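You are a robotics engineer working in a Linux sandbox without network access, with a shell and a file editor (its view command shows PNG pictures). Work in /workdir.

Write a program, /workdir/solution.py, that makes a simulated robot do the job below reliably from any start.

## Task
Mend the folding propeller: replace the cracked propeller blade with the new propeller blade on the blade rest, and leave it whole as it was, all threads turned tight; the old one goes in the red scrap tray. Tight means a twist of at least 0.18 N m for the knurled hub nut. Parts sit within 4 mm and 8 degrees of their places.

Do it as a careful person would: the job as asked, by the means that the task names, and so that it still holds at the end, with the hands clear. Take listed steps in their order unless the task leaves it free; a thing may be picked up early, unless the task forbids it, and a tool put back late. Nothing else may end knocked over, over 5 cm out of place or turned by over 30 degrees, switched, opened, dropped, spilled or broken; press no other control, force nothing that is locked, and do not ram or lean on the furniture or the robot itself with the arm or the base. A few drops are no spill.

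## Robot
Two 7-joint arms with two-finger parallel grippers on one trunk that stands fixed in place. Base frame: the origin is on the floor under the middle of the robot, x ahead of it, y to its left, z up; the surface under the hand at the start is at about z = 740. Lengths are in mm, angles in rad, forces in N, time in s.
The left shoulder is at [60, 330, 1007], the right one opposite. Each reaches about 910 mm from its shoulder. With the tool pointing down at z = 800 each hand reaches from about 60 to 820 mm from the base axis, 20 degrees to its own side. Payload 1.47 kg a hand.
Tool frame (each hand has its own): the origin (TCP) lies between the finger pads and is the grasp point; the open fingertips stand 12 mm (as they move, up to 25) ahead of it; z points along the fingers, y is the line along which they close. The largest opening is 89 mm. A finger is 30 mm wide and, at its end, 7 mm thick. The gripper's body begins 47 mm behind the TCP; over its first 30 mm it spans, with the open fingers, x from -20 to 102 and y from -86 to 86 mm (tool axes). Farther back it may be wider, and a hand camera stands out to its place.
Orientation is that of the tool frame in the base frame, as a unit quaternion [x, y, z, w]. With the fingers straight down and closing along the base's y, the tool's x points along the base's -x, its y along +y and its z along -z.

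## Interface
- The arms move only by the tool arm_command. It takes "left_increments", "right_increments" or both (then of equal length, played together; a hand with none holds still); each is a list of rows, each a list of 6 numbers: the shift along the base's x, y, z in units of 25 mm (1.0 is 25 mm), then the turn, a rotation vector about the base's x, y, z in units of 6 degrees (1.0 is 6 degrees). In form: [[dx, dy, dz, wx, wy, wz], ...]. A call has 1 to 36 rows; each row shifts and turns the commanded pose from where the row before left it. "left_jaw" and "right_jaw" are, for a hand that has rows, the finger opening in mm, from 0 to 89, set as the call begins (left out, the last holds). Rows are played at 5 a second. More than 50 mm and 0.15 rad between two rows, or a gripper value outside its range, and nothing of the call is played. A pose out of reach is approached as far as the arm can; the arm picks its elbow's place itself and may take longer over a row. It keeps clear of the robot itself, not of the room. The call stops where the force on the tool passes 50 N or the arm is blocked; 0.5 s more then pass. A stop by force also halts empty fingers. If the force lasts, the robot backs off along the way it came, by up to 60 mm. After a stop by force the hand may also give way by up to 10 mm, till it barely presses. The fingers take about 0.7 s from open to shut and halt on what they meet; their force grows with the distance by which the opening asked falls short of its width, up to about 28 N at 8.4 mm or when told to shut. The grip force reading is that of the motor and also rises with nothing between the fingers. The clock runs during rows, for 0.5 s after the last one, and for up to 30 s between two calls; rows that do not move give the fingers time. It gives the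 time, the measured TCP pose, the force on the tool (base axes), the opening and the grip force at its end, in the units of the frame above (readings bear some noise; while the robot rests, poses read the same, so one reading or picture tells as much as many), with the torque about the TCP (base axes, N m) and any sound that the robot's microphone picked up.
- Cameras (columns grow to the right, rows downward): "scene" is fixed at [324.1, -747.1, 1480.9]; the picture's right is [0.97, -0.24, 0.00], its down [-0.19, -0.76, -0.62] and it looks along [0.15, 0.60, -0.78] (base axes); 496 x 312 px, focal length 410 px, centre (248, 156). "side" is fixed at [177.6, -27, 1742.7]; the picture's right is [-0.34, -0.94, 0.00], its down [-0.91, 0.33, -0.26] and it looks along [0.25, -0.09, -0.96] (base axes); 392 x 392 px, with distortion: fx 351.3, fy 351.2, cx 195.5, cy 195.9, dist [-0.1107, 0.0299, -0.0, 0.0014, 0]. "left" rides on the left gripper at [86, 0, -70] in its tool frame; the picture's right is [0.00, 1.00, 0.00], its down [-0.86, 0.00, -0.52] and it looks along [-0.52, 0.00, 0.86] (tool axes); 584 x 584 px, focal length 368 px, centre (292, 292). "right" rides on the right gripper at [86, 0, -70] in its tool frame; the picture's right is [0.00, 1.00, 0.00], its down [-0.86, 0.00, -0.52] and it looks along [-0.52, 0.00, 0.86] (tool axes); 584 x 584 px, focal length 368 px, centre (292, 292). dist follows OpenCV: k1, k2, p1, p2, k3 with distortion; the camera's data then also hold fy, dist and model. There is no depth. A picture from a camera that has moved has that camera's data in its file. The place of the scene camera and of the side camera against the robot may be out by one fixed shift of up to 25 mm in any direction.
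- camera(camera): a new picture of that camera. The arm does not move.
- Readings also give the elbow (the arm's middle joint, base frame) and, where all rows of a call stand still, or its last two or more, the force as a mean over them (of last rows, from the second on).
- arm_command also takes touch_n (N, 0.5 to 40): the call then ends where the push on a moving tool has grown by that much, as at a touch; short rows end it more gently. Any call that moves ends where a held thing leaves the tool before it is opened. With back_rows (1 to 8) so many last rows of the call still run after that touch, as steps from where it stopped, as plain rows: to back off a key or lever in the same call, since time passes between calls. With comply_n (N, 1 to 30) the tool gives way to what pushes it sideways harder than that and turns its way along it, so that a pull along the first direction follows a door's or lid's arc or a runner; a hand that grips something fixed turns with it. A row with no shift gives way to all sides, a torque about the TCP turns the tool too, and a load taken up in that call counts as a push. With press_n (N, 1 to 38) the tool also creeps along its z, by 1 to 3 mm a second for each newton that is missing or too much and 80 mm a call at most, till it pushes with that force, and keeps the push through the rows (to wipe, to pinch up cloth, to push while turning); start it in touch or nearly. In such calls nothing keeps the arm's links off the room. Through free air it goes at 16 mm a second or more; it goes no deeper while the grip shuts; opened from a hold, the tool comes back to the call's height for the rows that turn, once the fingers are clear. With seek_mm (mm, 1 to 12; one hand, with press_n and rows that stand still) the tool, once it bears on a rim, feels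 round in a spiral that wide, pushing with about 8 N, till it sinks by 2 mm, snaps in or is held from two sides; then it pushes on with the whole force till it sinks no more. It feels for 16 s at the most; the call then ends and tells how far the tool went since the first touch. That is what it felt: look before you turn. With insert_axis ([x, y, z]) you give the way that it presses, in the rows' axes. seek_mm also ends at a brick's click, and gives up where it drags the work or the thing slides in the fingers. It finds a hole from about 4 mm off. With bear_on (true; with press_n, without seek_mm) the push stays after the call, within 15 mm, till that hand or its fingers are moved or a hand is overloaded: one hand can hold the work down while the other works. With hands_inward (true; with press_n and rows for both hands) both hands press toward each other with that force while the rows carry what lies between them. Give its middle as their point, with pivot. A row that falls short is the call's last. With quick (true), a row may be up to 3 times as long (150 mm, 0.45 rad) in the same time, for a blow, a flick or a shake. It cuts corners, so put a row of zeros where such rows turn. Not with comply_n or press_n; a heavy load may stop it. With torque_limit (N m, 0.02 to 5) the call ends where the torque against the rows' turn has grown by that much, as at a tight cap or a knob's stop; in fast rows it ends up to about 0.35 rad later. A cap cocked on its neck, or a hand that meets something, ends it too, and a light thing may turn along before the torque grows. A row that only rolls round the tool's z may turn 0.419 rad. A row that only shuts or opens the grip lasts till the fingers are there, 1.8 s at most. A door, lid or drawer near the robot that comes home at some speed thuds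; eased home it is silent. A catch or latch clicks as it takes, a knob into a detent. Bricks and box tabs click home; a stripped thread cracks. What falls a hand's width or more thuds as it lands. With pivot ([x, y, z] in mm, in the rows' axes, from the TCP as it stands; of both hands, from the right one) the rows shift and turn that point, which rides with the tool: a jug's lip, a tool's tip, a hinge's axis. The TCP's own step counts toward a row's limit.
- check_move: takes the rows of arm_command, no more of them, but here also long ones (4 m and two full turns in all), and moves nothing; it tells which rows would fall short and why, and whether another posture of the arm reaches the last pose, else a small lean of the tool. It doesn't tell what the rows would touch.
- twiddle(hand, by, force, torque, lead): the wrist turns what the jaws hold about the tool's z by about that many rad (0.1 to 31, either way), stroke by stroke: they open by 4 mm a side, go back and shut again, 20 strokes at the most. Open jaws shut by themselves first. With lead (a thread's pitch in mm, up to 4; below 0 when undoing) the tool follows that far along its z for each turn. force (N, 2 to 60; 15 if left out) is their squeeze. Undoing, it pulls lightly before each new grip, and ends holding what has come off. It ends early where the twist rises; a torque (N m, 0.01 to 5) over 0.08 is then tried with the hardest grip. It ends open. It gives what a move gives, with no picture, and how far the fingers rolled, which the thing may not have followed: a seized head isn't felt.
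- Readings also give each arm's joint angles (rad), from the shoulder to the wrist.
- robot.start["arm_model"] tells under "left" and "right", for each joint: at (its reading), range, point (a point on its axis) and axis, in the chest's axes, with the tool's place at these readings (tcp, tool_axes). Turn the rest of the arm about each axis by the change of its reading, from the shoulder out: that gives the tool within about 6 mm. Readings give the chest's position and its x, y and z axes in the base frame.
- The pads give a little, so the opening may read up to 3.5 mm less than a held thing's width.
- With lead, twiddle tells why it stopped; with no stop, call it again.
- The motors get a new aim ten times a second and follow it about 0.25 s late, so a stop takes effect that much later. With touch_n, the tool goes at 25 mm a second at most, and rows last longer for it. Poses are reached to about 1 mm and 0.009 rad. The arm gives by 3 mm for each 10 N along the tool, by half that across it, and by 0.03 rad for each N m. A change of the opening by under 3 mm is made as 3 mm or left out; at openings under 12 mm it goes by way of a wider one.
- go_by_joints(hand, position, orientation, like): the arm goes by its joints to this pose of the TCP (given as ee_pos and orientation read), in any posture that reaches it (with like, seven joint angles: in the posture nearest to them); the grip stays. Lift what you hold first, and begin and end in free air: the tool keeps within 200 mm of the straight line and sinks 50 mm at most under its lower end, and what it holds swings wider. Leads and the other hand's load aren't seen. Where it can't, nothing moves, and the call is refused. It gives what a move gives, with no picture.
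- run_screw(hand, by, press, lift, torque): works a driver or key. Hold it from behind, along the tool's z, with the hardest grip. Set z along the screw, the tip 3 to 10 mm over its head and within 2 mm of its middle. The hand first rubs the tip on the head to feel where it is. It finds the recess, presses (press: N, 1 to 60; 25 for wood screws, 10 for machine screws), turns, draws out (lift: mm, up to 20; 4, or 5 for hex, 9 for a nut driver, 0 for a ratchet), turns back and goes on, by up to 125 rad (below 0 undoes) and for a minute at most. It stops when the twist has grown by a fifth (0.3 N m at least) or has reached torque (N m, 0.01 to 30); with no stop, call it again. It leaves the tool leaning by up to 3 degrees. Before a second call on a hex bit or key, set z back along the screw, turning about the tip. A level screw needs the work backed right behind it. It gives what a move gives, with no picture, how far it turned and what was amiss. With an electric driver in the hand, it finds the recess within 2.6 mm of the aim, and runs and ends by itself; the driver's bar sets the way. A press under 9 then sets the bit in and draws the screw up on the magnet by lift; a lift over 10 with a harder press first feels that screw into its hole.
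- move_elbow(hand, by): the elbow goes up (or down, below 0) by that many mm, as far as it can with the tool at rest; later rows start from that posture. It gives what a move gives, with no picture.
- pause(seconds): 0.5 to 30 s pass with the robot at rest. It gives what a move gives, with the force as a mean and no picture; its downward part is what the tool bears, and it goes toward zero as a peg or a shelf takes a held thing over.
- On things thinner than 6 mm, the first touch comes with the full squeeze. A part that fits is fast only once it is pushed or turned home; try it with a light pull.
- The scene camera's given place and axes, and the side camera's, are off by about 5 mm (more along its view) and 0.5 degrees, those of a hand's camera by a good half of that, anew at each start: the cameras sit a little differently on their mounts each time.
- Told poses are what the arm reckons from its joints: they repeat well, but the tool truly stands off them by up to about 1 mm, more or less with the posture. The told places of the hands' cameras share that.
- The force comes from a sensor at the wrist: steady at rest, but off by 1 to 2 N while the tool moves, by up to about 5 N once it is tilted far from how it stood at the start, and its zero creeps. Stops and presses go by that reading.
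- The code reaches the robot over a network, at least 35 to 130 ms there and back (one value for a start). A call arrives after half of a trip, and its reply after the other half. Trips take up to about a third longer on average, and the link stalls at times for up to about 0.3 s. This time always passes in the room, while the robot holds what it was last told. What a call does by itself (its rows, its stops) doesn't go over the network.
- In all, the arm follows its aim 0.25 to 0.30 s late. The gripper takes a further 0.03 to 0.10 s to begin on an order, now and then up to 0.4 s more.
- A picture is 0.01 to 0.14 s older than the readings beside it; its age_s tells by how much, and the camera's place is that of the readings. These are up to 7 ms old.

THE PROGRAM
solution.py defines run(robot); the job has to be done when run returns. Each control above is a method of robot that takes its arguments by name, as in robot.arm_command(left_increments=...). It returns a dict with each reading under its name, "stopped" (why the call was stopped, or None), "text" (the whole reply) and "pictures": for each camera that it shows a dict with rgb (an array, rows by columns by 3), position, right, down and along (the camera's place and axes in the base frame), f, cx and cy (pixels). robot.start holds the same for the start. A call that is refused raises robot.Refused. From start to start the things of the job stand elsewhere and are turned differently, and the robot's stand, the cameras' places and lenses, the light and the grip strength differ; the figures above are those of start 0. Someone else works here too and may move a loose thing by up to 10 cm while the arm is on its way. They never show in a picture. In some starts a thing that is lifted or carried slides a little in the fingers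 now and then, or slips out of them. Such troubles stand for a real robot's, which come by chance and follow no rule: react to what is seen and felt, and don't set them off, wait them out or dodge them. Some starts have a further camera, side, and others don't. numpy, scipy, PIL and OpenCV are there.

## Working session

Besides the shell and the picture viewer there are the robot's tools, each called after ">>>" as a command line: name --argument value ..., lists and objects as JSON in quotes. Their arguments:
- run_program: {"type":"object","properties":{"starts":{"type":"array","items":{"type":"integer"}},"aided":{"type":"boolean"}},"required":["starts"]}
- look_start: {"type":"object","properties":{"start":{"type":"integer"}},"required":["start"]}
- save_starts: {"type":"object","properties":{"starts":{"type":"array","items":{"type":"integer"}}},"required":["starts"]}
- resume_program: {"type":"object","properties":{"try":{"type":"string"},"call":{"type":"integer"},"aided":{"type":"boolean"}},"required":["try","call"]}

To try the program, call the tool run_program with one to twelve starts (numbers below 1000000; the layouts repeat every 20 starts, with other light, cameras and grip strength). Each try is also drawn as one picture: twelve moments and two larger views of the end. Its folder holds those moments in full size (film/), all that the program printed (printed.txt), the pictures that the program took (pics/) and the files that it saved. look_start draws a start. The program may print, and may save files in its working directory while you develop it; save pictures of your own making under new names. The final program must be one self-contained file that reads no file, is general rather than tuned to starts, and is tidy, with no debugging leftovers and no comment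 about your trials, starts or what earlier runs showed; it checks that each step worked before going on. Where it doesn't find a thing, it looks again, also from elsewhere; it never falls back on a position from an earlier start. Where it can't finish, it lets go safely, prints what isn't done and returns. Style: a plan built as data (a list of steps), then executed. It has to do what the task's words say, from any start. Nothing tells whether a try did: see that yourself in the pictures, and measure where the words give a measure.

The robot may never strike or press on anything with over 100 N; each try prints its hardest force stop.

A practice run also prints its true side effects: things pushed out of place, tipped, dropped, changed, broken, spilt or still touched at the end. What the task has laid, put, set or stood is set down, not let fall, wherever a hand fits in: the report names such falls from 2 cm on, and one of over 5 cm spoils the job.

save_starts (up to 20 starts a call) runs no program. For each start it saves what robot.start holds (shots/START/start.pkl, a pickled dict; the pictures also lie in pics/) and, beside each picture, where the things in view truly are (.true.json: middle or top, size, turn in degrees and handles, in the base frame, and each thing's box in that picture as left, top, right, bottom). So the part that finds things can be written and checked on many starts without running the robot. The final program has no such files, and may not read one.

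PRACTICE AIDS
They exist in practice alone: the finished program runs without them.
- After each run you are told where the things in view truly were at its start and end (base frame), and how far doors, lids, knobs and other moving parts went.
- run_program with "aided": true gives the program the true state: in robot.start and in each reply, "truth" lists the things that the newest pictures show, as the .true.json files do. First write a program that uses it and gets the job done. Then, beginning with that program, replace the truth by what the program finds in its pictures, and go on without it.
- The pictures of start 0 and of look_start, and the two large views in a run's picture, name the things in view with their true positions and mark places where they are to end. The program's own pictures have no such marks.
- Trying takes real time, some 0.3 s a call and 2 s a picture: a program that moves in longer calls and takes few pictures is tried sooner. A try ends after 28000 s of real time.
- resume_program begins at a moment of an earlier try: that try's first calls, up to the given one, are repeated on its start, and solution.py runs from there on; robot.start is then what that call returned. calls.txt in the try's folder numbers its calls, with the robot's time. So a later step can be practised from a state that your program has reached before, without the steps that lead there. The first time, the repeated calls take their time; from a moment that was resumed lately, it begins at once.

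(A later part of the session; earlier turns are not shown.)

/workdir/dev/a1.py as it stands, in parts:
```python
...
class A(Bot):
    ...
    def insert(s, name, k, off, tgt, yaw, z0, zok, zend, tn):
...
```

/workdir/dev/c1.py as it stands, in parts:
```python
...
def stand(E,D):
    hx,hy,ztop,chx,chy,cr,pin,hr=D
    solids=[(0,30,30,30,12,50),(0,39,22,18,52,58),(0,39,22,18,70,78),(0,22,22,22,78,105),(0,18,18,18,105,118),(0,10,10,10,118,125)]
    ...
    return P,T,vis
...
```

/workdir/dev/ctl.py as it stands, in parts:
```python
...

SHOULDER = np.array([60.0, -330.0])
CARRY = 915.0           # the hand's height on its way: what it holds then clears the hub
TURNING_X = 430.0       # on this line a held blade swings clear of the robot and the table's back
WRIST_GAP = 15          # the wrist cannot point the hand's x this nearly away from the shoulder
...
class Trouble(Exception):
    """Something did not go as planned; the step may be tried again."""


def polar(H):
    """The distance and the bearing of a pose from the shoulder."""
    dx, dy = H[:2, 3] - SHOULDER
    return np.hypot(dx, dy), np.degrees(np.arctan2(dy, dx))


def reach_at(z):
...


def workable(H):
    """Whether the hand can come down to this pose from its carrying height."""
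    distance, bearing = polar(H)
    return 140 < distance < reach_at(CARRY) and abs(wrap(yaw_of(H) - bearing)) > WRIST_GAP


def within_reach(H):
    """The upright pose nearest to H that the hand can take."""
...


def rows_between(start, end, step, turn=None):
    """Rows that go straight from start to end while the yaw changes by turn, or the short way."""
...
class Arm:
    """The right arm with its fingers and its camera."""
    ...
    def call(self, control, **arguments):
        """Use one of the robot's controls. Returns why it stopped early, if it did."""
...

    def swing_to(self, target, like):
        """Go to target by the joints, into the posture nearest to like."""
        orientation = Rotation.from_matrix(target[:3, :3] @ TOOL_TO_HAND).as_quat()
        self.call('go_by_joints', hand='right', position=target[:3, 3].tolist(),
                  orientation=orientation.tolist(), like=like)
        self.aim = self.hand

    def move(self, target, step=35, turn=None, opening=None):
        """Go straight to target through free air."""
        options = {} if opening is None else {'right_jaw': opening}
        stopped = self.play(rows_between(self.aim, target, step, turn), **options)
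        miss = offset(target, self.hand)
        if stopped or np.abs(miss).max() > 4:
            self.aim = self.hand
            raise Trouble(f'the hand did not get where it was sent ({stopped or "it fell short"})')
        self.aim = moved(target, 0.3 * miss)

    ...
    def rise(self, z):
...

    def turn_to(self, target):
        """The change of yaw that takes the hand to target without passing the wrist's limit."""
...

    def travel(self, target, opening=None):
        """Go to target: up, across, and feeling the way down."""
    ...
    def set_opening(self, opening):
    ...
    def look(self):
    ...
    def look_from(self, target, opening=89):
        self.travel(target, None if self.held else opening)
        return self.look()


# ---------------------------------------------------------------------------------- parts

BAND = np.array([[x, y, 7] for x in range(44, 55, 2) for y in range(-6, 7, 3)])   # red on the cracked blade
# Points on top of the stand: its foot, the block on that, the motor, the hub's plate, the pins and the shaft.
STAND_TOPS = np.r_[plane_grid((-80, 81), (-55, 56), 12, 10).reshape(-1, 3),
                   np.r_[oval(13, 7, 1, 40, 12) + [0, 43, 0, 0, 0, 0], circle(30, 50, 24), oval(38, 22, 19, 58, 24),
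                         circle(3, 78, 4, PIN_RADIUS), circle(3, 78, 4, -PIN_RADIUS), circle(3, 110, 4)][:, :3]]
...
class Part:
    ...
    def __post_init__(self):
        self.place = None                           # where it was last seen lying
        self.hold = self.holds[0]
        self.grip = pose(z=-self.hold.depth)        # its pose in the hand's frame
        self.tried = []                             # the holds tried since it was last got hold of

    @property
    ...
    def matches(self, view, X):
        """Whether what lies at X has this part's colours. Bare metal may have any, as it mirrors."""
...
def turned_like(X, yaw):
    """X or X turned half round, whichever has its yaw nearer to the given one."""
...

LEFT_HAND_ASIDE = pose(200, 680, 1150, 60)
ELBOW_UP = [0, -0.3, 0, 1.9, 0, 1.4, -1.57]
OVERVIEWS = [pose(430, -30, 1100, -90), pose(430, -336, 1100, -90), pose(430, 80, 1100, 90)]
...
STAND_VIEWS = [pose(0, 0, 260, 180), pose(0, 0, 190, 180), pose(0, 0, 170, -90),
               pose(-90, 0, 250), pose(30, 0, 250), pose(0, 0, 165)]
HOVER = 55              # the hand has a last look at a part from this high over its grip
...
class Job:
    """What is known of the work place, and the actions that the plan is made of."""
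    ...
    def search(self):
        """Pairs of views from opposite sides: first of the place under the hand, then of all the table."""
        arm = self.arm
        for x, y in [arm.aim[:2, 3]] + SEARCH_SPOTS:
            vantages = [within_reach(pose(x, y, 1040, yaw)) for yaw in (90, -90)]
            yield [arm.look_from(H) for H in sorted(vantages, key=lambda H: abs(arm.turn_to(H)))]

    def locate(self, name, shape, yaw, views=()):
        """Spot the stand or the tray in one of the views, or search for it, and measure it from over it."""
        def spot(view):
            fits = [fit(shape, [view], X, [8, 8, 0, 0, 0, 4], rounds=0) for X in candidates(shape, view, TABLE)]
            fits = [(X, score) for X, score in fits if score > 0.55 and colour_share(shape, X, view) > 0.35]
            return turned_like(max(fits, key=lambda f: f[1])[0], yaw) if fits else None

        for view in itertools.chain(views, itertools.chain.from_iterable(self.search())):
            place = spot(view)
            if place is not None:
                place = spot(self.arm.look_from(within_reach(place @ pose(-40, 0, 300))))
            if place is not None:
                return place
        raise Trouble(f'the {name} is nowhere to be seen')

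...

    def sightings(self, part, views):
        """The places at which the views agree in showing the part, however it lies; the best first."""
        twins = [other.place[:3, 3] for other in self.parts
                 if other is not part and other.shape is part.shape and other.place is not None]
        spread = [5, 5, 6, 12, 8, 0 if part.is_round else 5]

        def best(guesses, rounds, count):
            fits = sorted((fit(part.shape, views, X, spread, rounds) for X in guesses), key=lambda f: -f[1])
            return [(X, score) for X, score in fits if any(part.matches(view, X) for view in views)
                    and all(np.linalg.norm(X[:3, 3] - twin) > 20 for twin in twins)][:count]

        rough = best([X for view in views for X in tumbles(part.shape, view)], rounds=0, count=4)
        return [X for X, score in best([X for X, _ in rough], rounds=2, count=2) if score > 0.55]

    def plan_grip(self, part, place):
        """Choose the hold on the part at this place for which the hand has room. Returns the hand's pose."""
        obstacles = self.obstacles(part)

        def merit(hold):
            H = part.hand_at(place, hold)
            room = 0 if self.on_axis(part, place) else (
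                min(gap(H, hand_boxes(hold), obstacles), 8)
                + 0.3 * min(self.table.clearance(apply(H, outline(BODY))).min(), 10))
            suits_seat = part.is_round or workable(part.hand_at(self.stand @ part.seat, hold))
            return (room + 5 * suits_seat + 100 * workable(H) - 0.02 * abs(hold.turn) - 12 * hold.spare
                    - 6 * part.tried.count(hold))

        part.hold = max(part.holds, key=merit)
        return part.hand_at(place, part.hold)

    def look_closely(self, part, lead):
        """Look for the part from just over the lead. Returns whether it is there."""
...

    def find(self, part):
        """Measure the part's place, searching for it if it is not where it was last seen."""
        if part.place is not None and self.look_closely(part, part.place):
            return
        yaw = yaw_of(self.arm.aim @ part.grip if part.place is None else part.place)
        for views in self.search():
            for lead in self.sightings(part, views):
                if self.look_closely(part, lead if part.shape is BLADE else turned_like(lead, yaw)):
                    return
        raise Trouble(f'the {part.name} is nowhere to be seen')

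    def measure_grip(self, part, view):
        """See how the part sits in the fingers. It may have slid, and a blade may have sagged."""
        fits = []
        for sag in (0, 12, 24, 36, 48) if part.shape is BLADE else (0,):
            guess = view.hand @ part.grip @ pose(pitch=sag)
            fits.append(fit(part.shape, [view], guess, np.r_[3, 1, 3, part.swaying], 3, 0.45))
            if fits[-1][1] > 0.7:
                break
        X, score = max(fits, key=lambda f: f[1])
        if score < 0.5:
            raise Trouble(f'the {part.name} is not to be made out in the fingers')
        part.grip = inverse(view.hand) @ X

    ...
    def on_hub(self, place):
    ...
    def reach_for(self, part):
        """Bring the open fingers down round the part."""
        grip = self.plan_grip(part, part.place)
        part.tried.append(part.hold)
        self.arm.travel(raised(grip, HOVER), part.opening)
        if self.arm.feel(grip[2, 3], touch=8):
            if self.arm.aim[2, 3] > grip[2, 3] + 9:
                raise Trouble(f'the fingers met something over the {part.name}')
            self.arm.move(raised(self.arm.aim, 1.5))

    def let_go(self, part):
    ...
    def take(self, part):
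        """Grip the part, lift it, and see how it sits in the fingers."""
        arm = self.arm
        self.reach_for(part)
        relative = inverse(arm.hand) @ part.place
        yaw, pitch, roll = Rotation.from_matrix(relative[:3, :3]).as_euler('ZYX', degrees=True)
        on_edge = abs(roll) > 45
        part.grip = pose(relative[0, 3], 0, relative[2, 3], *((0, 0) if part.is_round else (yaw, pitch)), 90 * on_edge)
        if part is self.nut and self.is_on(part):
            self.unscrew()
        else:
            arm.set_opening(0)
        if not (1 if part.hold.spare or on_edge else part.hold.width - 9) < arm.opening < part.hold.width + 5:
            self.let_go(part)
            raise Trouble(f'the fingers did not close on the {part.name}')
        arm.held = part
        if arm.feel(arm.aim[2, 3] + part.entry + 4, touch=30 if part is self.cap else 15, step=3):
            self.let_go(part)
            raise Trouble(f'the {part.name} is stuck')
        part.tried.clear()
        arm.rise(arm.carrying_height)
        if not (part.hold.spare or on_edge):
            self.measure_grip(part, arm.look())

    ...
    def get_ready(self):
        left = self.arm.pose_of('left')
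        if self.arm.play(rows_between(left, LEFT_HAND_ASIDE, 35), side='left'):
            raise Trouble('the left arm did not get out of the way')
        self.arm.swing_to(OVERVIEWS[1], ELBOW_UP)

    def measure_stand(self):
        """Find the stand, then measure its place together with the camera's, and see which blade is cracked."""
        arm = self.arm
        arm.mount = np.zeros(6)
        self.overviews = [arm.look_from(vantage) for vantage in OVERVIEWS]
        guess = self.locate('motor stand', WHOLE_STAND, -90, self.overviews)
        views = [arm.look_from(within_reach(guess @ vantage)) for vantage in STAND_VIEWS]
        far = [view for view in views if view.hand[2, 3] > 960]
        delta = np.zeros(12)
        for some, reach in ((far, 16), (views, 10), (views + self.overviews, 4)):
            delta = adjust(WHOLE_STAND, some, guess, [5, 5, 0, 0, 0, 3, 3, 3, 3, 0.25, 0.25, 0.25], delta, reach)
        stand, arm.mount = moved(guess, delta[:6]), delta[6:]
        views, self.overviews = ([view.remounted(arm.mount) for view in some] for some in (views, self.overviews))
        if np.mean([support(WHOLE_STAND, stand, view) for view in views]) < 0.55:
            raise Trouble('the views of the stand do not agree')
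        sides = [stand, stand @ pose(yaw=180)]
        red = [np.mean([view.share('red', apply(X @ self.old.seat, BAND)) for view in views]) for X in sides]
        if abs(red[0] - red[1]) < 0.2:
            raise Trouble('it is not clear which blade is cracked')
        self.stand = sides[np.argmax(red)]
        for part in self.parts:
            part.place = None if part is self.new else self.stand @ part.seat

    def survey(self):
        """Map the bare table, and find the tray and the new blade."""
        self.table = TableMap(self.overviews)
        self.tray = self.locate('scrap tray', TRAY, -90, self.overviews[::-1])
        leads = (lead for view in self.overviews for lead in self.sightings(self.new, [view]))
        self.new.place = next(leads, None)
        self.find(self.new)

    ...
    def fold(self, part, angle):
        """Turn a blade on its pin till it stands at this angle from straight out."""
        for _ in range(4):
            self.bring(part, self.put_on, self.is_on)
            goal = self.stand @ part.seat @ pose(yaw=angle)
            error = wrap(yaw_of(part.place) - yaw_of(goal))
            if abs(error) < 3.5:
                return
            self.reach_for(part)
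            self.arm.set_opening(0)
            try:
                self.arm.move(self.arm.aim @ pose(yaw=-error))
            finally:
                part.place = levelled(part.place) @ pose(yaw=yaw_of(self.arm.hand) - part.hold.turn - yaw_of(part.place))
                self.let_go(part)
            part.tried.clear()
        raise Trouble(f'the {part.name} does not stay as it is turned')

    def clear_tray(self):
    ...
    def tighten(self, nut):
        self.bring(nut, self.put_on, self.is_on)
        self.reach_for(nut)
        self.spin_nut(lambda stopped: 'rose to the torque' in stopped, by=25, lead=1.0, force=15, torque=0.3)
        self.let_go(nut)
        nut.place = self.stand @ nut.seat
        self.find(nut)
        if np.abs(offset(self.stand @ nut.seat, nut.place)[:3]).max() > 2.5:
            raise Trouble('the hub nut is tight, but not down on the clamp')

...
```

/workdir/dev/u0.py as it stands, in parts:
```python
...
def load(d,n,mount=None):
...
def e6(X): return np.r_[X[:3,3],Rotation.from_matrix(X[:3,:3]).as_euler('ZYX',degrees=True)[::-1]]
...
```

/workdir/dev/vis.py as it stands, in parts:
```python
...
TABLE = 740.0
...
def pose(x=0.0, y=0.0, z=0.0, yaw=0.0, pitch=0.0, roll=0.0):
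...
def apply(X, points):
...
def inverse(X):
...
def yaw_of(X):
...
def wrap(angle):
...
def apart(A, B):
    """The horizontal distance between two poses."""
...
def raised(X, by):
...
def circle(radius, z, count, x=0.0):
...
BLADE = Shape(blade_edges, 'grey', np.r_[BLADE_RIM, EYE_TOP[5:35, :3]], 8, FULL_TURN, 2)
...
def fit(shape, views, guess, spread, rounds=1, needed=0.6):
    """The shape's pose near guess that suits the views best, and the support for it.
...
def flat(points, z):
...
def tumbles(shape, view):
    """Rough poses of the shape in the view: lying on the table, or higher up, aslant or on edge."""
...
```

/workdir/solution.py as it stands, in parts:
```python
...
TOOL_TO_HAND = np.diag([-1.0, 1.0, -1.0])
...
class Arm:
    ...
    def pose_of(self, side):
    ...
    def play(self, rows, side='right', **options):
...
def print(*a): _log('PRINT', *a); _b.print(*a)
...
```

```bash
cd /workdir && cp solution.py dev/solution_020.py && cat dev/vis.py dev/ctl.py > solution.py && cat >> solution.py <<'EOF'

def run(robot):
    arm = Arm(robot)
    out = open('probe.txt', 'w')
    def probe(tag):
        r = arm.reading
        print(tag, 'left', r['left_ee_pos'], 'elbow', r['left_elbow'], np.round(r['left_joint angles'], 2), file=out)
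        for z in (915, 1040):
            for yaw in (-90, 90):
                line = ''
                for y in (100, 160, 220, 280, 340):
                    for x in (170, 220, 270, 320):
                        T = pose(x, y, z, yaw)
                        if polar(T)[0] > reach_at(z): line += '-'; continue
                        rows = np.array(rows_between(arm.aim, T, 35, arm.turn_to(T)))[:-1]
                        rows = np.tile(rows.sum(0) / 8, (8, 1)).tolist()
                        t = robot.check_move(right_increments=rows)['text']
                        line += 'A' if 'other arm' in t else 's' if 'short' in t and 'no row' not in t.lower() and 'none' not in t.lower() else '.'
                        last = t
                    line += ' '
                print('  ', z, yaw, line, file=out)
        print('  ', last[:300], file=out); out.flush()
    arm.move(pose(430, 80, 1000, -90))
    probe('now')
    arm.call('move_elbow', hand='left', by=-150)
    probe('elbow down')
    arm.call('move_elbow', hand='left', by=-150)
    probe('elbow down more')
EOF
```

```text
(no output)
```

>>> resume_program --try "runs/020_start77" --call 2

```text
start 77: the program ran to its end; ended at 23 s after 195 calls; force stops 0; side effects: none; picture: runs/021_start77/film.png
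truly, at the start (base frame, mm): motor stand middle [495.0, 53.0, 795.0], turned -90.0 degrees; propeller blade middle [296.0, -372.0, 753.0], turned -63.0 degrees; propeller blade middle [496.0, 159.0, 804.0], turned 90.0 degrees; blade clamp middle [495.0, 53.0, 817.0], turned -90.0 degrees; spinner cap middle [495.0, 53.0, 842.0], turned -90.0 degrees; cracked propeller blade middle [495.0, -54.0, 804.0], turned -90.0 degrees; red scrap tray top [265.0, 173.0, 744.0], turned -86.0 degrees; chequered cloth middle [738.0, 269.0, 768.0], its own corners [[625.0, 327.0, 747.0], [640.0, 249.0, 743.0], [801.0, 145.0, 749.0], [891.0, 263.0, 756.0]], 20% lying open; top plate middle [532.0, 595.0, 764.0], turned -90.0 degrees; leaflet middle [741.0, -102.0, 873.0], turned -79.0 degrees; thumb nut middle [659.0, 575.0, 756.0], turned 90.0 degrees; red scrap tray middle [265.0, 173.0, 755.0], turned -86.0 degrees; parts board middle [626.0, 655.0, 751.0], turned -90.0 degrees; blade rest middle [299.0, -377.0, 751.0], turned -63.0 degrees; bottom plate middle [540.0, 715.0, 779.0], turned -90.0 degrees
truly, at the end (base frame, mm): motor stand middle [495.0, 53.0, 795.0], turned -90.0 degrees; propeller blade middle [296.0, -372.0, 753.0], turned -63.0 degrees; propeller blade middle [496.0, 159.0, 804.0], turned 90.0 degrees; blade clamp middle [495.0, 53.0, 817.0], turned -90.0 degrees; spinner cap middle [495.0, 53.0, 842.0], turned -90.0 degrees; cracked propeller blade middle [495.0, -54.0, 804.0], turned -90.0 degrees; red scrap tray top [265.0, 173.0, 744.0], turned -86.0 degrees; red scrap tray middle [265.0, 173.0, 755.0], turned -86.0 degrees; leaflet middle [741.0, -102.0, 873.0], turned -79.0 degrees; chequered cloth middle [738.0, 269.0, 768.0], its own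 corners [[625.0, 327.0, 747.0], [640.0, 249.0, 743.0], [801.0, 145.0, 749.0], [891.0, 263.0, 756.0]], 20% lying open
```

```bash
cd /workdir && cat $(ls -d runs/* | tail -1)/probe.txt
```

```text
now left [199.4, 680.3, 1149.7] elbow [214.9, 283.8, 1257.1] [ 0.55  0.67 -2.25  1.78  0.52  1.79  2.48]
   915 -90 .... .... AAA. AAA. AA-- 
   915 90 .... .... AAA. AAAA AA-- 
   1040 -90 .... AA.. AAA. AA-- ---- 
   1040 90 .... .... AAA. AA-- ---- 
   right hand would fall short: row 6, 7, 8 (row 6: the arm would meet the other arm; short by 36.0 mm and 0.384 rad; no clear posture reaches the last pose from here)
elbow down left [200.0, 680.1, 1149.4] elbow [321.0, 426.8, 1113.2] [-0.24  1.35 -2.51  1.68  1.08  2.43  1.92]
   915 -90 .... AA.. AA.. AAAA AA-- 
   915 90 .... A... AA.. AAAA AA-- 
   1040 -90 .... .... AA.A AA-- ---- 
   1040 90 .... .... AA.. AA-- ---- 
   right hand would fall short: row 7, 8 (row 7: the arm would meet the other arm; short by 11.0 mm and 0.122 rad; no clear posture reaches the last pose from here)
elbow down more left [199.7, 680.3, 1149.2] elbow [285.0, 516.1, 1066.0] [-0.63  1.54 -2.82  1.62  1.31  2.81  1.72]
   915 -90 .... A... AA.. AAA. AA-- 
   915 90 .... .... AA.. AAA. AA-- 
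   1040 -90 .... .... A... AA-- ---- 
   1040 90 .... .... A... AA-- ---- 
   right hand would fall short: row 8 (row 8: the arm would meet the other arm; short by 34.0 mm and 0.367 rad; no clear posture reaches the last pose from here)
```

```bash
cd /workdir && python - <<'EOF'
s=open('solution.py').read()
i=s.index("    probe('now')")
s=s[:i]+'''    arm.call('move_elbow', hand='left', by=200)
    probe('elbow up')
    for T, like in ((pose(200, 680, 1150, 60), [1.2, 0, 0, 1.9, 0, 1.2, 1.57]), (pose(100, 700, 1150, 60), [1.5, 0, 0, 1.9, 0, 1.2, 1.57]), (pose(100, 700, 1150, 60), [2.5, 0.6, -1.2, 1.9, 0.6, 1.5, 1.57])):
        q = Rotation.from_matrix(T[:3, :3] @ TOOL_TO_HAND).as_quat()
        try:
            arm.call('go_by_joints', hand='left', position=T[:3, 3].tolist(), orientation=q.tolist(), like=like)
            probe(str(like))
        except Trouble as t: print(t, file=out)
'''
open('solution.py','w').write(s)
EOF
```

```text
(no output)
```

>>> resume_program --try "runs/020_start77" --call 2

```text
start 77: the program ran to its end; ended at 33 s after 261 calls; force stops 0; side effects: none; picture: runs/022_start77/film.png
truly, at the start (base frame, mm): motor stand middle [495.0, 53.0, 795.0], turned -90.0 degrees; propeller blade middle [296.0, -372.0, 753.0], turned -63.0 degrees; propeller blade middle [496.0, 159.0, 804.0], turned 90.0 degrees; blade clamp middle [495.0, 53.0, 817.0], turned -90.0 degrees; spinner cap middle [495.0, 53.0, 842.0], turned -90.0 degrees; cracked propeller blade middle [495.0, -54.0, 804.0], turned -90.0 degrees; red scrap tray top [265.0, 173.0, 744.0], turned -86.0 degrees; chequered cloth middle [738.0, 269.0, 768.0], its own corners [[625.0, 327.0, 747.0], [640.0, 249.0, 743.0], [801.0, 145.0,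 749.0], [891.0, 263.0, 756.0]], 20% lying open; top plate middle [532.0, 595.0, 764.0], turned -90.0 degrees; leaflet middle [741.0, -102.0, 873.0], turned -79.0 degrees; thumb nut middle [659.0, 575.0, 756.0], turned 90.0 degrees; red scrap tray middle [265.0, 173.0, 755.0], turned -86.0 degrees; parts board middle [626.0, 655.0, 751.0], turned -90.0 degrees; blade rest middle [299.0, -377.0, 751.0], turned -63.0 degrees; bottom plate middle [540.0, 715.0, 779.0], turned -90.0 degrees
truly, at the end (base frame, mm): motor stand middle [495.0, 53.0, 795.0], turned -90.0 degrees; propeller blade middle [296.0, -372.0, 753.0], turned -63.0 degrees; propeller blade middle [496.0, 159.0, 804.0], turned 90.0 degrees; blade clamp middle [495.0, 53.0, 817.0], turned -90.0 degrees; spinner cap middle [495.0, 53.0, 842.0], turned -90.0 degrees; cracked propeller blade middle [495.0, -54.0, 804.0], turned -90.0 degrees; red scrap tray top [265.0, 173.0, 744.0], turned -86.0 degrees; red scrap tray middle [265.0, 173.0, 755.0], turned -86.0 degrees; leaflet middle [741.0, -102.0, 873.0], turned -79.0 degrees; chequered cloth middle [738.0, 269.0, 768.0], its own corners [[625.0, 327.0, 747.0], [640.0, 249.0, 743.0], [801.0, 145.0, 749.0], [891.0, 263.0, 756.0]], 20% lying open
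```

```bash
cd /workdir && cat $(ls -d runs/* | tail -1)/probe.txt; python - <<'EOF'
import pickle
s=pickle.load(open('/workdir/shots/0/start.pkl','rb'))
for j in s['arm_model']['left']['joints'] if 'joints' in s['arm_model']['left'] else [s['arm_model']['left']]: print(j)
EOF
```

```text
elbow up left [198.7, 680.2, 1149.8] elbow [119.9, 277.0, 1293.9] [ 1.12  0.4  -2.52  1.82  0.23  1.66  2.77]
   915 -90 .... .... A... A... A.-- 
   915 90 .... .... A... A... A.-- 
   1040 -90 .... A... AA.. AA-- ---- 
   1040 90 .... A... AA.. AA-- ---- 
   right hand would fall short: row 8 (row 8: the arm would meet the other arm; short by 30.0 mm and 0.332 rad; no clear posture reaches the last pose from here; it does with the tool turned by [0.192, 0.192, 0.0] rad about the base axes)
[1.2, 0, 0, 1.9, 0, 1.2, 1.57] left [199.6, 679.7, 1150.2] elbow [27.1, 303.0, 1302.1] [-0.93 -0.31 -0.21  1.82 -0.06  1.62  3.06]
   915 -90 .... A... A... AA.. AA-- 
   915 90 .... .... A... AA.. AA-- 
   1040 -90 .... .... AA.. AA-- ---- 
   1040 90 .... .... AA.. AA-- ---- 
   right hand would fall short: row 8 (row 8: the arm would meet the other arm; short by 28.0 mm and 0.297 rad; no clear posture reaches the last pose from here)
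[1.5, 0, 0, 1.9, 0, 1.2, 1.57] left [99.9, 700.1, 1149.8] elbow [-13.0, 303.9, 1294.1] [-0.71 -0.4  -0.56  1.83 -0.21  1.65  2.94]
   915 -90 .... A... AA.. AA.. AA-- 
   915 90 .... .... AA.. AA.. AA-- 
   1040 -90 .... .... A... AA-- ---- 
   1040 90 .... .... A... AA-- ---- 
   right hand would fall short: row 8 (row 8: the arm would meet the other arm; short by 12.0 mm and 0.14 rad; no clear posture reaches the last pose from here; it does with the tool turned by [0.192, 0.192, 0.0] rad about the base axes)
[2.5, 0.6, -1.2, 1.9, 0.6, 1.5, 1.57] left [99.6, 699.8, 1150.3] elbow [75.1, 288.0, 1300.9] [ 1.44  0.32 -2.96  1.83  0.06  1.63  2.67]
   915 -90 .... .... .... A... A.-- 
   915 90 .... .... .... A... A.-- 
   1040 -90 .... .... A... A.-- ---- 
   1040 90 .... .... A... A.-- ---- 
   every row is in reach
{'at': [0.69639, -0.21502, -0.02059, 2.01481, -0.00489, 1.34373, -2.46371], 'range': [[-3.05433, 3.05433], [-2.02458, 2.05949], [-3.05433, 3.05433], [-0.05236, 3.15905], [-3.05433, 3.05433], [-1.65806, 3.10669], [-3.05433, 3.05433]], 'point': [[60.0, 330.0, 0.0], [60.0, 330.0, 0.0], [12.0, 370.1, 286.3], [52.1, 338.0, 297.5], [325.9, 118.2, 295.2], [325.9, 118.2, 295.2], [385.0, 70.7, 198.0]], 'axis': [[0.0, 0.0, -1.0], [0.6415, 0.7671, 0.0], [0.1637, -0.1369, -0.977], [0.6259, 0.7799, -0.0044], [-0.7589, 0.6104, 0.227], [0.6268, 0.7792, 0.0003], [0.0013, -0.0015, 1.0]], 'slides': [False, False, False, False, False, False, False], 'tcp': [384.8, 71.0, 48.2], 'tool_axes': [[-1.0, -0.0005, 0.0013], [-0.0005, 1.0, 0.0015], [-0.0013, 0.0015, -1.0]]}
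```

```bash
cd /workdir && python - <<'EOF'
import pickle,cv2,numpy as np,glob
T=[]
for k in range(20):
    s=pickle.load(open(f'shots/{k}/start.pkl','rb')); p=s['pictures']['scene']; im=np.ascontiguousarray(p['rgb'][...,::-1])
    R=np.array([p['right'],p['down'],p['along']])
    for P,c in (((100,700,740),(0,0,255)),((200,680,740),(0,255,0)),((100,700,1150),(0,0,255)),((200,680,1150),(0,255,0))):
        q=R@(np.array(P)-p['position']); cv2.circle(im,(int(p['f']*q[0]/q[2]+p['cx']),int(p['f']*q[1]/q[2]+p['cy'])),4,c,-1)
    T.append(cv2.resize(im,(400,252)))
cv2.imwrite('/tmp/m.png',np.vstack([np.hstack(T[i:i+5]) for i in range(0,20,5)]))
EOF
```

```text
(no output)
```

View /tmp/m.png

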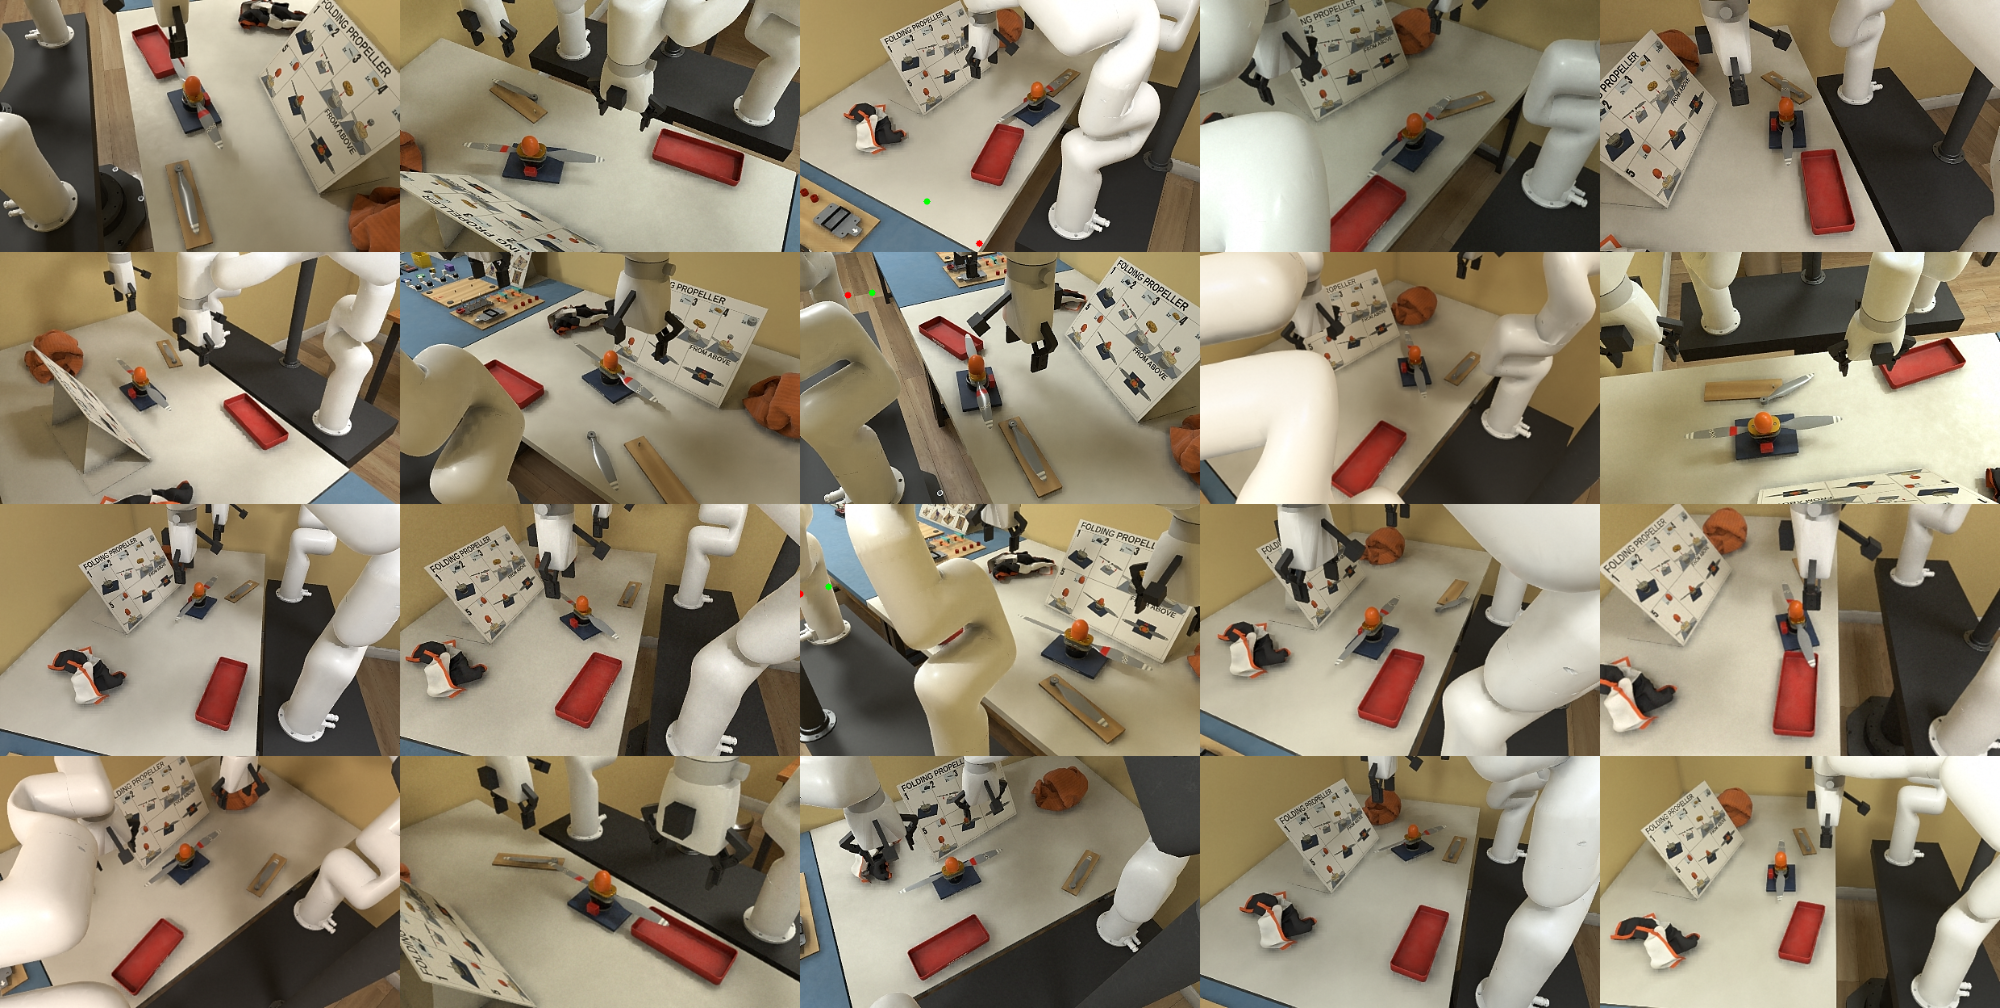

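```bash
cd /workdir && python - <<'EOF'
s=open('solution.py').read()
i=s.index("    arm.call('move_elbow', hand='left', by=200)")
s=s[:i]+'''    for T in (pose(120, 820, 1150, 60), pose(60, 860, 1150, 60)):
        print(arm.play(rows_between(arm.pose_of('left'), T, 35), side='left'), file=out)
        probe('moved')
        arm.call('move_elbow', hand='left', by=200)
        probe('elbow up')
'''
open('solution.py','w').write(s)
EOF
```

```text
(no output)
```

>>> resume_program --try "runs/020_start77" --call 2

```text
start 77: the program ran to its end; ended at 29 s after 261 calls; force stops 0; side effects: none; picture: runs/023_start77/film.png
truly, at the start (base frame, mm): motor stand middle [495.0, 53.0, 795.0], turned -90.0 degrees; propeller blade middle [296.0, -372.0, 753.0], turned -63.0 degrees; propeller blade middle [496.0, 159.0, 804.0], turned 90.0 degrees; blade clamp middle [495.0, 53.0, 817.0], turned -90.0 degrees; spinner cap middle [495.0, 53.0, 842.0], turned -90.0 degrees; cracked propeller blade middle [495.0, -54.0, 804.0], turned -90.0 degrees; red scrap tray top [265.0, 173.0, 744.0], turned -86.0 degrees; chequered cloth middle [738.0, 269.0, 768.0], its own corners [[625.0, 327.0, 747.0], [640.0, 249.0, 743.0], [801.0, 145.0, 749.0], [891.0, 263.0, 756.0]], 20% lying open; top plate middle [532.0, 595.0, 764.0], turned -90.0 degrees; leaflet middle [741.0, -102.0, 873.0], turned -79.0 degrees; thumb nut middle [659.0, 575.0, 756.0], turned 90.0 degrees; red scrap tray middle [265.0, 173.0, 755.0], turned -86.0 degrees; parts board middle [626.0, 655.0, 751.0], turned -90.0 degrees; blade rest middle [299.0, -377.0, 751.0], turned -63.0 degrees; bottom plate middle [540.0, 715.0, 779.0], turned -90.0 degrees
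truly, at the end (base frame, mm): motor stand middle [495.0, 53.0, 795.0], turned -90.0 degrees; propeller blade middle [296.0, -372.0, 753.0], turned -63.0 degrees; propeller blade middle [496.0, 159.0, 804.0], turned 90.0 degrees; blade clamp middle [495.0, 53.0, 817.0], turned -90.0 degrees; spinner cap middle [495.0, 53.0, 842.0], turned -90.0 degrees; cracked propeller blade middle [495.0, -54.0, 804.0], turned -90.0 degrees; red scrap tray top [265.0, 173.0, 744.0], turned -86.0 degrees; red scrap tray middle [265.0, 173.0, 755.0], turned -86.0 degrees; leaflet middle [741.0, -102.0, 873.0], turned -79.0 degrees; chequered cloth middle [738.0, 269.0, 768.0], its own corners [[625.0, 327.0, 747.0], [640.0, 249.0, 743.0], [801.0, 145.0, 749.0], [891.0, 263.0, 756.0]], 20% lying open
```

```bash
cd /workdir && cat $(ls -d runs/* | tail -1)/probe.txt
```

```text
moved left [119.7, 819.8, 1150.3] elbow [144.9, 414.0, 1279.9] [-0.33  0.35 -1.43  1.38  0.35  1.7   2.49]
   915 -90 .... .... A... AA.. AA-- 
   915 90 .... .... A... AA.. AA-- 
   1040 -90 .... A... AA.. AA-- ---- 
   1040 90 .... .... AA.. AA-- ---- 
   right hand would fall short: row 8 (row 8: the arm would meet the other arm; short by 34.0 mm and 0.367 rad; no clear posture reaches the last pose from here)
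elbow up left [120.0, 819.6, 1149.9] elbow [129.8, 410.9, 1285.0] [-0.36  0.28 -1.33  1.39  0.27  1.68  2.54]
   915 -90 .... .... A... AA.. A.-- 
   915 90 .... .... A... AA.. AA-- 
   1040 -90 .... A... AA.. AA-- ---- 
   1040 90 .... .... A... AA-- ---- 
   right hand would fall short: row 8 (row 8: the arm would meet the other arm; short by 32.0 mm and 0.349 rad; no clear posture reaches the last pose from here)

moved left [59.5, 860.2, 1150.3] elbow [131.9, 465.0, 1262.1] [-0.76  0.45 -1.2   1.19  0.44  1.76  2.35]
   915 -90 .... A... AA.. AA.. AA-- 
   915 90 .... .... AA.. AA.. AA-- 
   1040 -90 .... A... A... AA-- ---- 
   1040 90 .... .... A... AA-- ---- 
   right hand would fall short: row 8 (row 8: the arm would meet the other arm; short by 31.0 mm and 0.332 rad; no clear posture reaches the last pose from here)
elbow up left [59.9, 859.8, 1150.2] elbow [82.1, 454.0, 1277.0] [-1.2   0.27 -0.48  1.2   0.13  1.7   2.54]
   915 -90 .... A... A... AAA. AA-- 
   915 90 .... .... A... AAA. AA-- 
   1040 -90 .... .... A... AA-- ---- 
   1040 90 .... .... A... AA-- ---- 
   right hand would fall short: row 8 (row 8: the arm would meet the other arm; short by 22.0 mm and 0.227 rad; no clear posture reaches the last pose from here)
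```

```bash
cd /workdir && python - <<'EOF'
s=open('dev/ctl.py').read()
def rep(a,b,n=1):
    global s
    assert s.count(a)==n,(a,s.count(a)); s=s.replace(a,b)
rep("SHOULDER = np.array([60.0, -330.0])\n","SHOULDER, LEFT_SHOULDER = np.array([60.0, -330.0]), pose(60, 330)\n")
rep('''    """Something did not go as planned; the step may be tried again."""
''','''    """Something did not go as planned; the step may be tried again."""


class FellShort(Trouble):
    """The arm does not reach as far as it was sent."""
''')
rep('''    return 140 < distance < reach_at(CARRY) and abs(wrap(yaw_of(H) - bearing)) > WRIST_GAP
''','''    return (140 < distance < reach_at(CARRY) and abs(wrap(yaw_of(H) - bearing)) > WRIST_GAP
            and apart(H, LEFT_SHOULDER) > 170)
''')
rep('''    def swing_to(self, target, like):
        """Go to target by the joints, into the posture nearest to like."""
        orientation = Rotation.from_matrix(target[:3, :3] @ TOOL_TO_HAND).as_quat()
        self.call('go_by_joints', hand='right', position=target[:3, 3].tolist(),
''','''    def swing_to(self, target, like, side='right'):
        """Go to target by the joints, into the posture nearest to like."""
        orientation = Rotation.from_matrix(target[:3, :3] @ TOOL_TO_HAND).as_quat()
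        self.call('go_by_joints', hand=side, position=target[:3, 3].tolist(),
''')
rep('''            raise Trouble(f'the hand did not get where it was sent ({stopped or "it fell short"})')
''','''            raise Trouble(f'the hand was stopped ({stopped})') if stopped else FellShort('the hand fell short')
''')
rep('''        self.travel(target, None if self.held else opening)
        return self.look()
''','''        self.travel(target, None if self.held else opening)
        return self.look()

    def glance_from(self, target):
        """A picture from as near to target as the hand gets."""
        try:
            return self.look_from(within_reach(target))
        except FellShort:
            return self.look()
''')
rep("LEFT_HAND_ASIDE = pose(200, 680, 1150, 60)\n","LEFT_HAND_ASIDE = pose(100, 700, 1150, 60)\nLEFT_SHOULDER_BACK = [1.5, 0.3, -2.95, 1.8, 0, 1.6, 2.7]\n")
rep("            yield [arm.look_from(H) for H in sorted(","            yield [arm.glance_from(H) for H in sorted(")
rep("spot(self.arm.look_from(within_reach(place @ pose(-40, 0, 300))))","spot(self.arm.glance_from(place @ pose(-40, 0, 300)))")
rep("views = [arm.look_from(within_reach(guess @ vantage)) for vantage in STAND_VIEWS]","views = [arm.glance_from(guess @ vantage) for vantage in STAND_VIEWS]")
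rep("self.overviews = [arm.look_from(vantage) for vantage in OVERVIEWS]","self.overviews = [arm.glance_from(vantage) for vantage in OVERVIEWS]")
rep('''        self.arm.swing_to(OVERVIEWS[1], ELBOW_UP)
''','''        self.arm.swing_to(LEFT_HAND_ASIDE, LEFT_SHOULDER_BACK, side='left')
        self.arm.swing_to(OVERVIEWS[1], ELBOW_UP)
''')
# sightings
a=s.index("    def sightings(self, part, views):"); b=s.index("    def plan_grip(")
s=s[:a]+'''    def could_be(self, part, X):
        """Whether the part could lie like this: only the stand props it up high, and only the hub on edge."""
        rim = apply(X, flat(part.shape.plan, 6))
        propped = np.linalg.norm(rim[:, :2] - self.stand[:2, 3], axis=1).min() < 70
        low = rim[:, 2].min() < TABLE + 25 and rim[:, 2].max() < TABLE + 60
        twins = [other.place for other in self.parts if other is not part and other.shape is part.shape]
        return ((low or propped) and (abs(X[2, 2]) > 0.6 or self.on_hub(X))
                and all(twin is None or np.linalg.norm(X[:3, 3] - twin[:3, 3]) > 20 for twin in twins))

    def sightings(self, part, views):
        """The places at which the views agree in showing the part, with their support; the best first."""
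        spread = [5, 5, 6, 12, 8, 0 if part.is_round else 5]

        def best(guesses, rounds, count):
            fits = sorted((fit(part.shape, views, X, spread, rounds) for X in guesses), key=lambda f: -f[1])
            return [(X, score) for X, score in fits
                    if self.could_be(part, X) and any(part.matches(view, X) for view in views)][:count]

        guesses = [X for view in views for X in tumbles(part.shape, view) if self.could_be(part, X)]
        rough = best(guesses, rounds=0, count=4)
        return [(X, score) for X, score in best([X for X, _ in rough], rounds=2, count=2) if score > 0.55]

'''+s[b:]
a=s.index("    def find(self, part):"); b=s.index("    def measure_grip(")
s=s[:a]+'''    def find(self, part):
        """Measure the part's place, searching for it if it is not where it was thought to be."""
        yaw = yaw_of(self.arm.aim @ part.grip if part.place is None else part.place)
        known = [] if part.place is None else [part.place]
        sighted = (X for views in self.search() for X, _ in self.sightings(part, views))
        for lead in itertools.chain(sighted, known) if part.missed else itertools.chain(known, sighted):
            if self.look_closely(part, lead if part.shape is BLADE else turned_like(lead, yaw)):
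                return
        raise Trouble(f'the {part.name} is nowhere to be seen')

'''+s[b:]
rep("        self.tried = []                             # the holds tried since it was last got hold of\n","        self.missed = []                            # the holds that have failed since one last worked\n")
rep("- 6 * part.tried.count(hold))","- 6 * part.missed.count(hold))")
rep('''        part.tried.append(part.hold)
        self.arm.travel(raised(grip, HOVER), part.opening)
''','''        part.missed.append(part.hold)
        self.arm.travel(raised(grip, HOVER), part.opening)
''')
rep('''        part.tried.clear()
        arm.rise(arm.carrying_height)
''','''        part.missed.clear()
        arm.rise(arm.carrying_height)
''')
rep('''        leads = (lead for view in self.overviews for lead in self.sightings(self.new, [view]))
        self.new.place = next(leads, None)
''','''        leads = [lead for view in self.overviews for lead in self.sightings(self.new, [view])]
        self.new.place, _ = max(leads, key=lambda lead: lead[1], default=(None, 0))
''')
a=s.index("            self.arm.set_opening(0)\n            try:"); b=s.index("        raise Trouble(f'the {part.name} does not stay as it is turned')")
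s=s[:a]+'''            self.arm.set_opening(0)
            grip = inverse(self.arm.hand) @ part.place
            try:
                self.arm.move(self.arm.aim @ pose(yaw=-error))
            finally:
                part.place = self.arm.hand @ grip
                self.let_go(part)
            part.missed.clear()
'''+s[b:]
rep('''        self.let_go(nut)
        nut.place = self.stand @ nut.seat
''','''        self.let_go(nut)
        nut.place, nut.missed = self.stand @ nut.seat, []
''')
open('dev/ctl.py','w').write(s)
u=open('dev/u2.py').read().replace("X=F[0];","X=F[0][0];"); open('dev/u2.py','w').write(u)
EOF
cat > dev/u3.py <<'EOF'
import sys,re; sys.path.insert(0,'dev'); exec(open('dev/u0.py').read().split("if __name__")[0])
class R:
    start={'right_ee_pos':[400,0,1000],'right_orientation':[0,1,0,0]}
def work(d):
    L=open(d+'/log.txt').read().split('\n')
    st=[l for l in L if ' mount ' in l][0]; S=[float(x) for x in st.split('stand [')[1].strip(' ]').split()]; S=pose(S[0],S[1],740,S[5])
    m=np.array([float(x) for x in st.split('mount [')[1].split(']')[0].split()])
    job=Job(R); job.stand=S
    for p in job.parts: p.place=None if p is job.new else S@p.seat
    t0=time.process_time(); out=[]
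    for k in (1,2,3):
        v=load(d,k,m); out+=[(s,k,X) for X,s in job.sightings(job.new,[v])]
    out.sort(key=lambda a:-a[0])
    return d[5:]+f' cpu {time.process_time()-t0:.0f} '+' | '.join(f'{s:.2f} p{k} {e6(X).round(0).astype(int)}' for s,k,X in out[:3])
if __name__=='__main__':
    from multiprocessing import Pool
    cv2.setNumThreads(1)
    with Pool(2) as p:
        for r in p.imap(work,sorted(sum([glob.glob(f'runs/{a}_*') for a in sys.argv[1:]],[]))): print(r)
EOF
python dev/u3.py 016 020
```

```text
016_start54 cpu 9 0.97 p2 [ 427 -248  748   -2    1  -70] | 0.97 p2 [ 427 -248  748   -2    1  -70] | 0.89 p1 [ 427 -251  744   -3    1  -70]
016_start55 cpu 9 0.94 p2 [ 255 -251  750   -3    2  -75] | 0.94 p2 [ 255 -251  750   -3    2  -75] | 0.89 p1 [ 252 -254  743   -3    1  -74]
016_start56 cpu 9 0.94 p2 [ 260 -267  749   -3    1  -56] | 0.93 p2 [ 259 -267  749   -3    1  -56] | 0.88 p1 [ 260 -268  747   -3    1  -56]
016_start57 cpu 9 0.94 p2 [ 259 -302  749   -3    1  -63] | 0.94 p2 [ 259 -302  749   -3    1  -63] | 0.88 p1 [ 259 -301  751   -2    2  -63]
016_start58 cpu 9 0.93 p2 [ 268 -236  750   -3    2  -96] | 0.93 p2 [ 268 -236  750   -3    2  -96] | 0.92 p1 [ 265 -238  745   -3    1  -96]
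016_start59 cpu 9 0.91 p1 [ 446 -340  744   -3    1  -72] | 0.91 p1 [ 446 -340  743   -3    1  -72] | 0.90 p2 [ 445 -338  745   -3    0  -72]
016_start60 cpu 9 0.91 p2 [ 370 -314  736   -6   -2  -87] | 0.91 p2 [ 370 -314  738   -5   -1  -88] | 0.87 p1 [ 372 -310  749   -2    1  -88]
016_start61 cpu 9 0.88 p1 [ 332 -321  740   -2   -3  -89] | 0.88 p1 [ 332 -320  741   -2   -3  -89] | 0.88 p2 [ 332 -320  743   -2   -2  -89]
016_start62 cpu 10 0.95 p2 [ 341 -188  743   -4   -1  -99] | 0.95 p2 [ 341 -188  744   -4    0  -99] | 0.85 p1 [ 344 -184  754   -2    2  -99]
016_start63 cpu 11 0.78 p2 [ 441 -406  748   -8    1 -116] | 0.78 p2 [ 441 -405  750   -7    1 -116] | 0.56 p1 [401 -65 744 -15 -17 -86]
016_start64 cpu 9 0.90 p2 [ 254 -353  751   -3    2  -62] | 0.90 p2 [ 254 -353  751   -3    2  -62] | 0.82 p1 [ 252 -356  746   -2    1  -61]
016_start65 cpu 8 0.92 p2 [ 299 -279  750   -3    2 -106] | 0.92 p2 [ 299 -279  751   -2    2 -106] | 0.91 p1 [ 297 -282  744   -3    1 -106]
020_start66 cpu 11 0.84 p2 [ 125 -511  739   49  -17    9] | 0.81 p1 [ 391 -262  747   -4    3 -120] | 0.81 p1 [ 391 -261  749   -5    3 -120]
020_start67 cpu 10 0.92 p2 [ 408 -301  744   -4    0  -92] | 0.92 p2 [ 408 -301  744   -4    0  -92] | 0.84 p1 [ 408 -301  748   -3    1  -92]
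020_start68 cpu 10 0.93 p2 [ 286 -416  747   -3    1  -90] | 0.93 p2 [ 286 -416  747   -3    1  -90] | 0.67 p3 [190 134 761  52   1 -93]
020_start69 cpu 10 0.90 p1 [ 384 -213  748  -22    2  115] | 0.90 p1 [ 384 -214  747  -21    2  116] | 0.68 p3 [790 241 767  47   5 151]
020_start70 cpu 9 0.90 p2 [ 325 -240  753   -3    2 -119] | 0.90 p2 [ 326 -240  756   -2    3 -119] | 0.87 p1 [ 324 -240  749   -4    1 -118]
020_start71 cpu 10 0.91 p2 [ 316 -238  751   -3    2  -95] | 0.91 p2 [ 317 -238  752   -3    2  -95] | 0.85 p1 [ 316 -240  748   -2    1  -94]
020_start72 cpu 9 0.93 p2 [ 379 -289  740   -6   -1  -97] | 0.93 p2 [ 379 -289  740   -6   -1  -97] | 0.89 p1 [ 381 -292  743   -2    1  -97]
020_start73 cpu 11 0.82 p2 [ 287 -267  745  -18    0 -125] | 0.82 p2 [ 287 -267  744  -18    0 -125] | 0.58 p1 [425  10 765   0 -26  88]
020_start74 cpu 9 0.97 p2 [ 427 -247  749   -2    1  -70] | 0.97 p2 [ 427 -247  750   -2    2  -70] | 0.88 p1 [ 427 -249  746   -3    1  -70]
020_start75 cpu 8 0.93 p2 [ 256 -250  751   -3    2  -75] | 0.93 p2 [ 256 -250  751   -3    2  -75] | 0.88 p1 [ 252 -256  740   -4    0  -74]
020_start76 cpu 10 0.95 p2 [ 261 -269  749   -3    2  -56] | 0.95 p2 [ 261 -269  749   -3    2  -56] | 0.88 p1 [ 263 -264  754   -2    2  -56]
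020_start77 cpu 9 0.93 p2 [ 261 -301  753   -3    3  -63] | 0.92 p2 [ 260 -301  751   -3    2  -63] | 0.87 p1 [ 257 -306  743   -3    1  -62]
```

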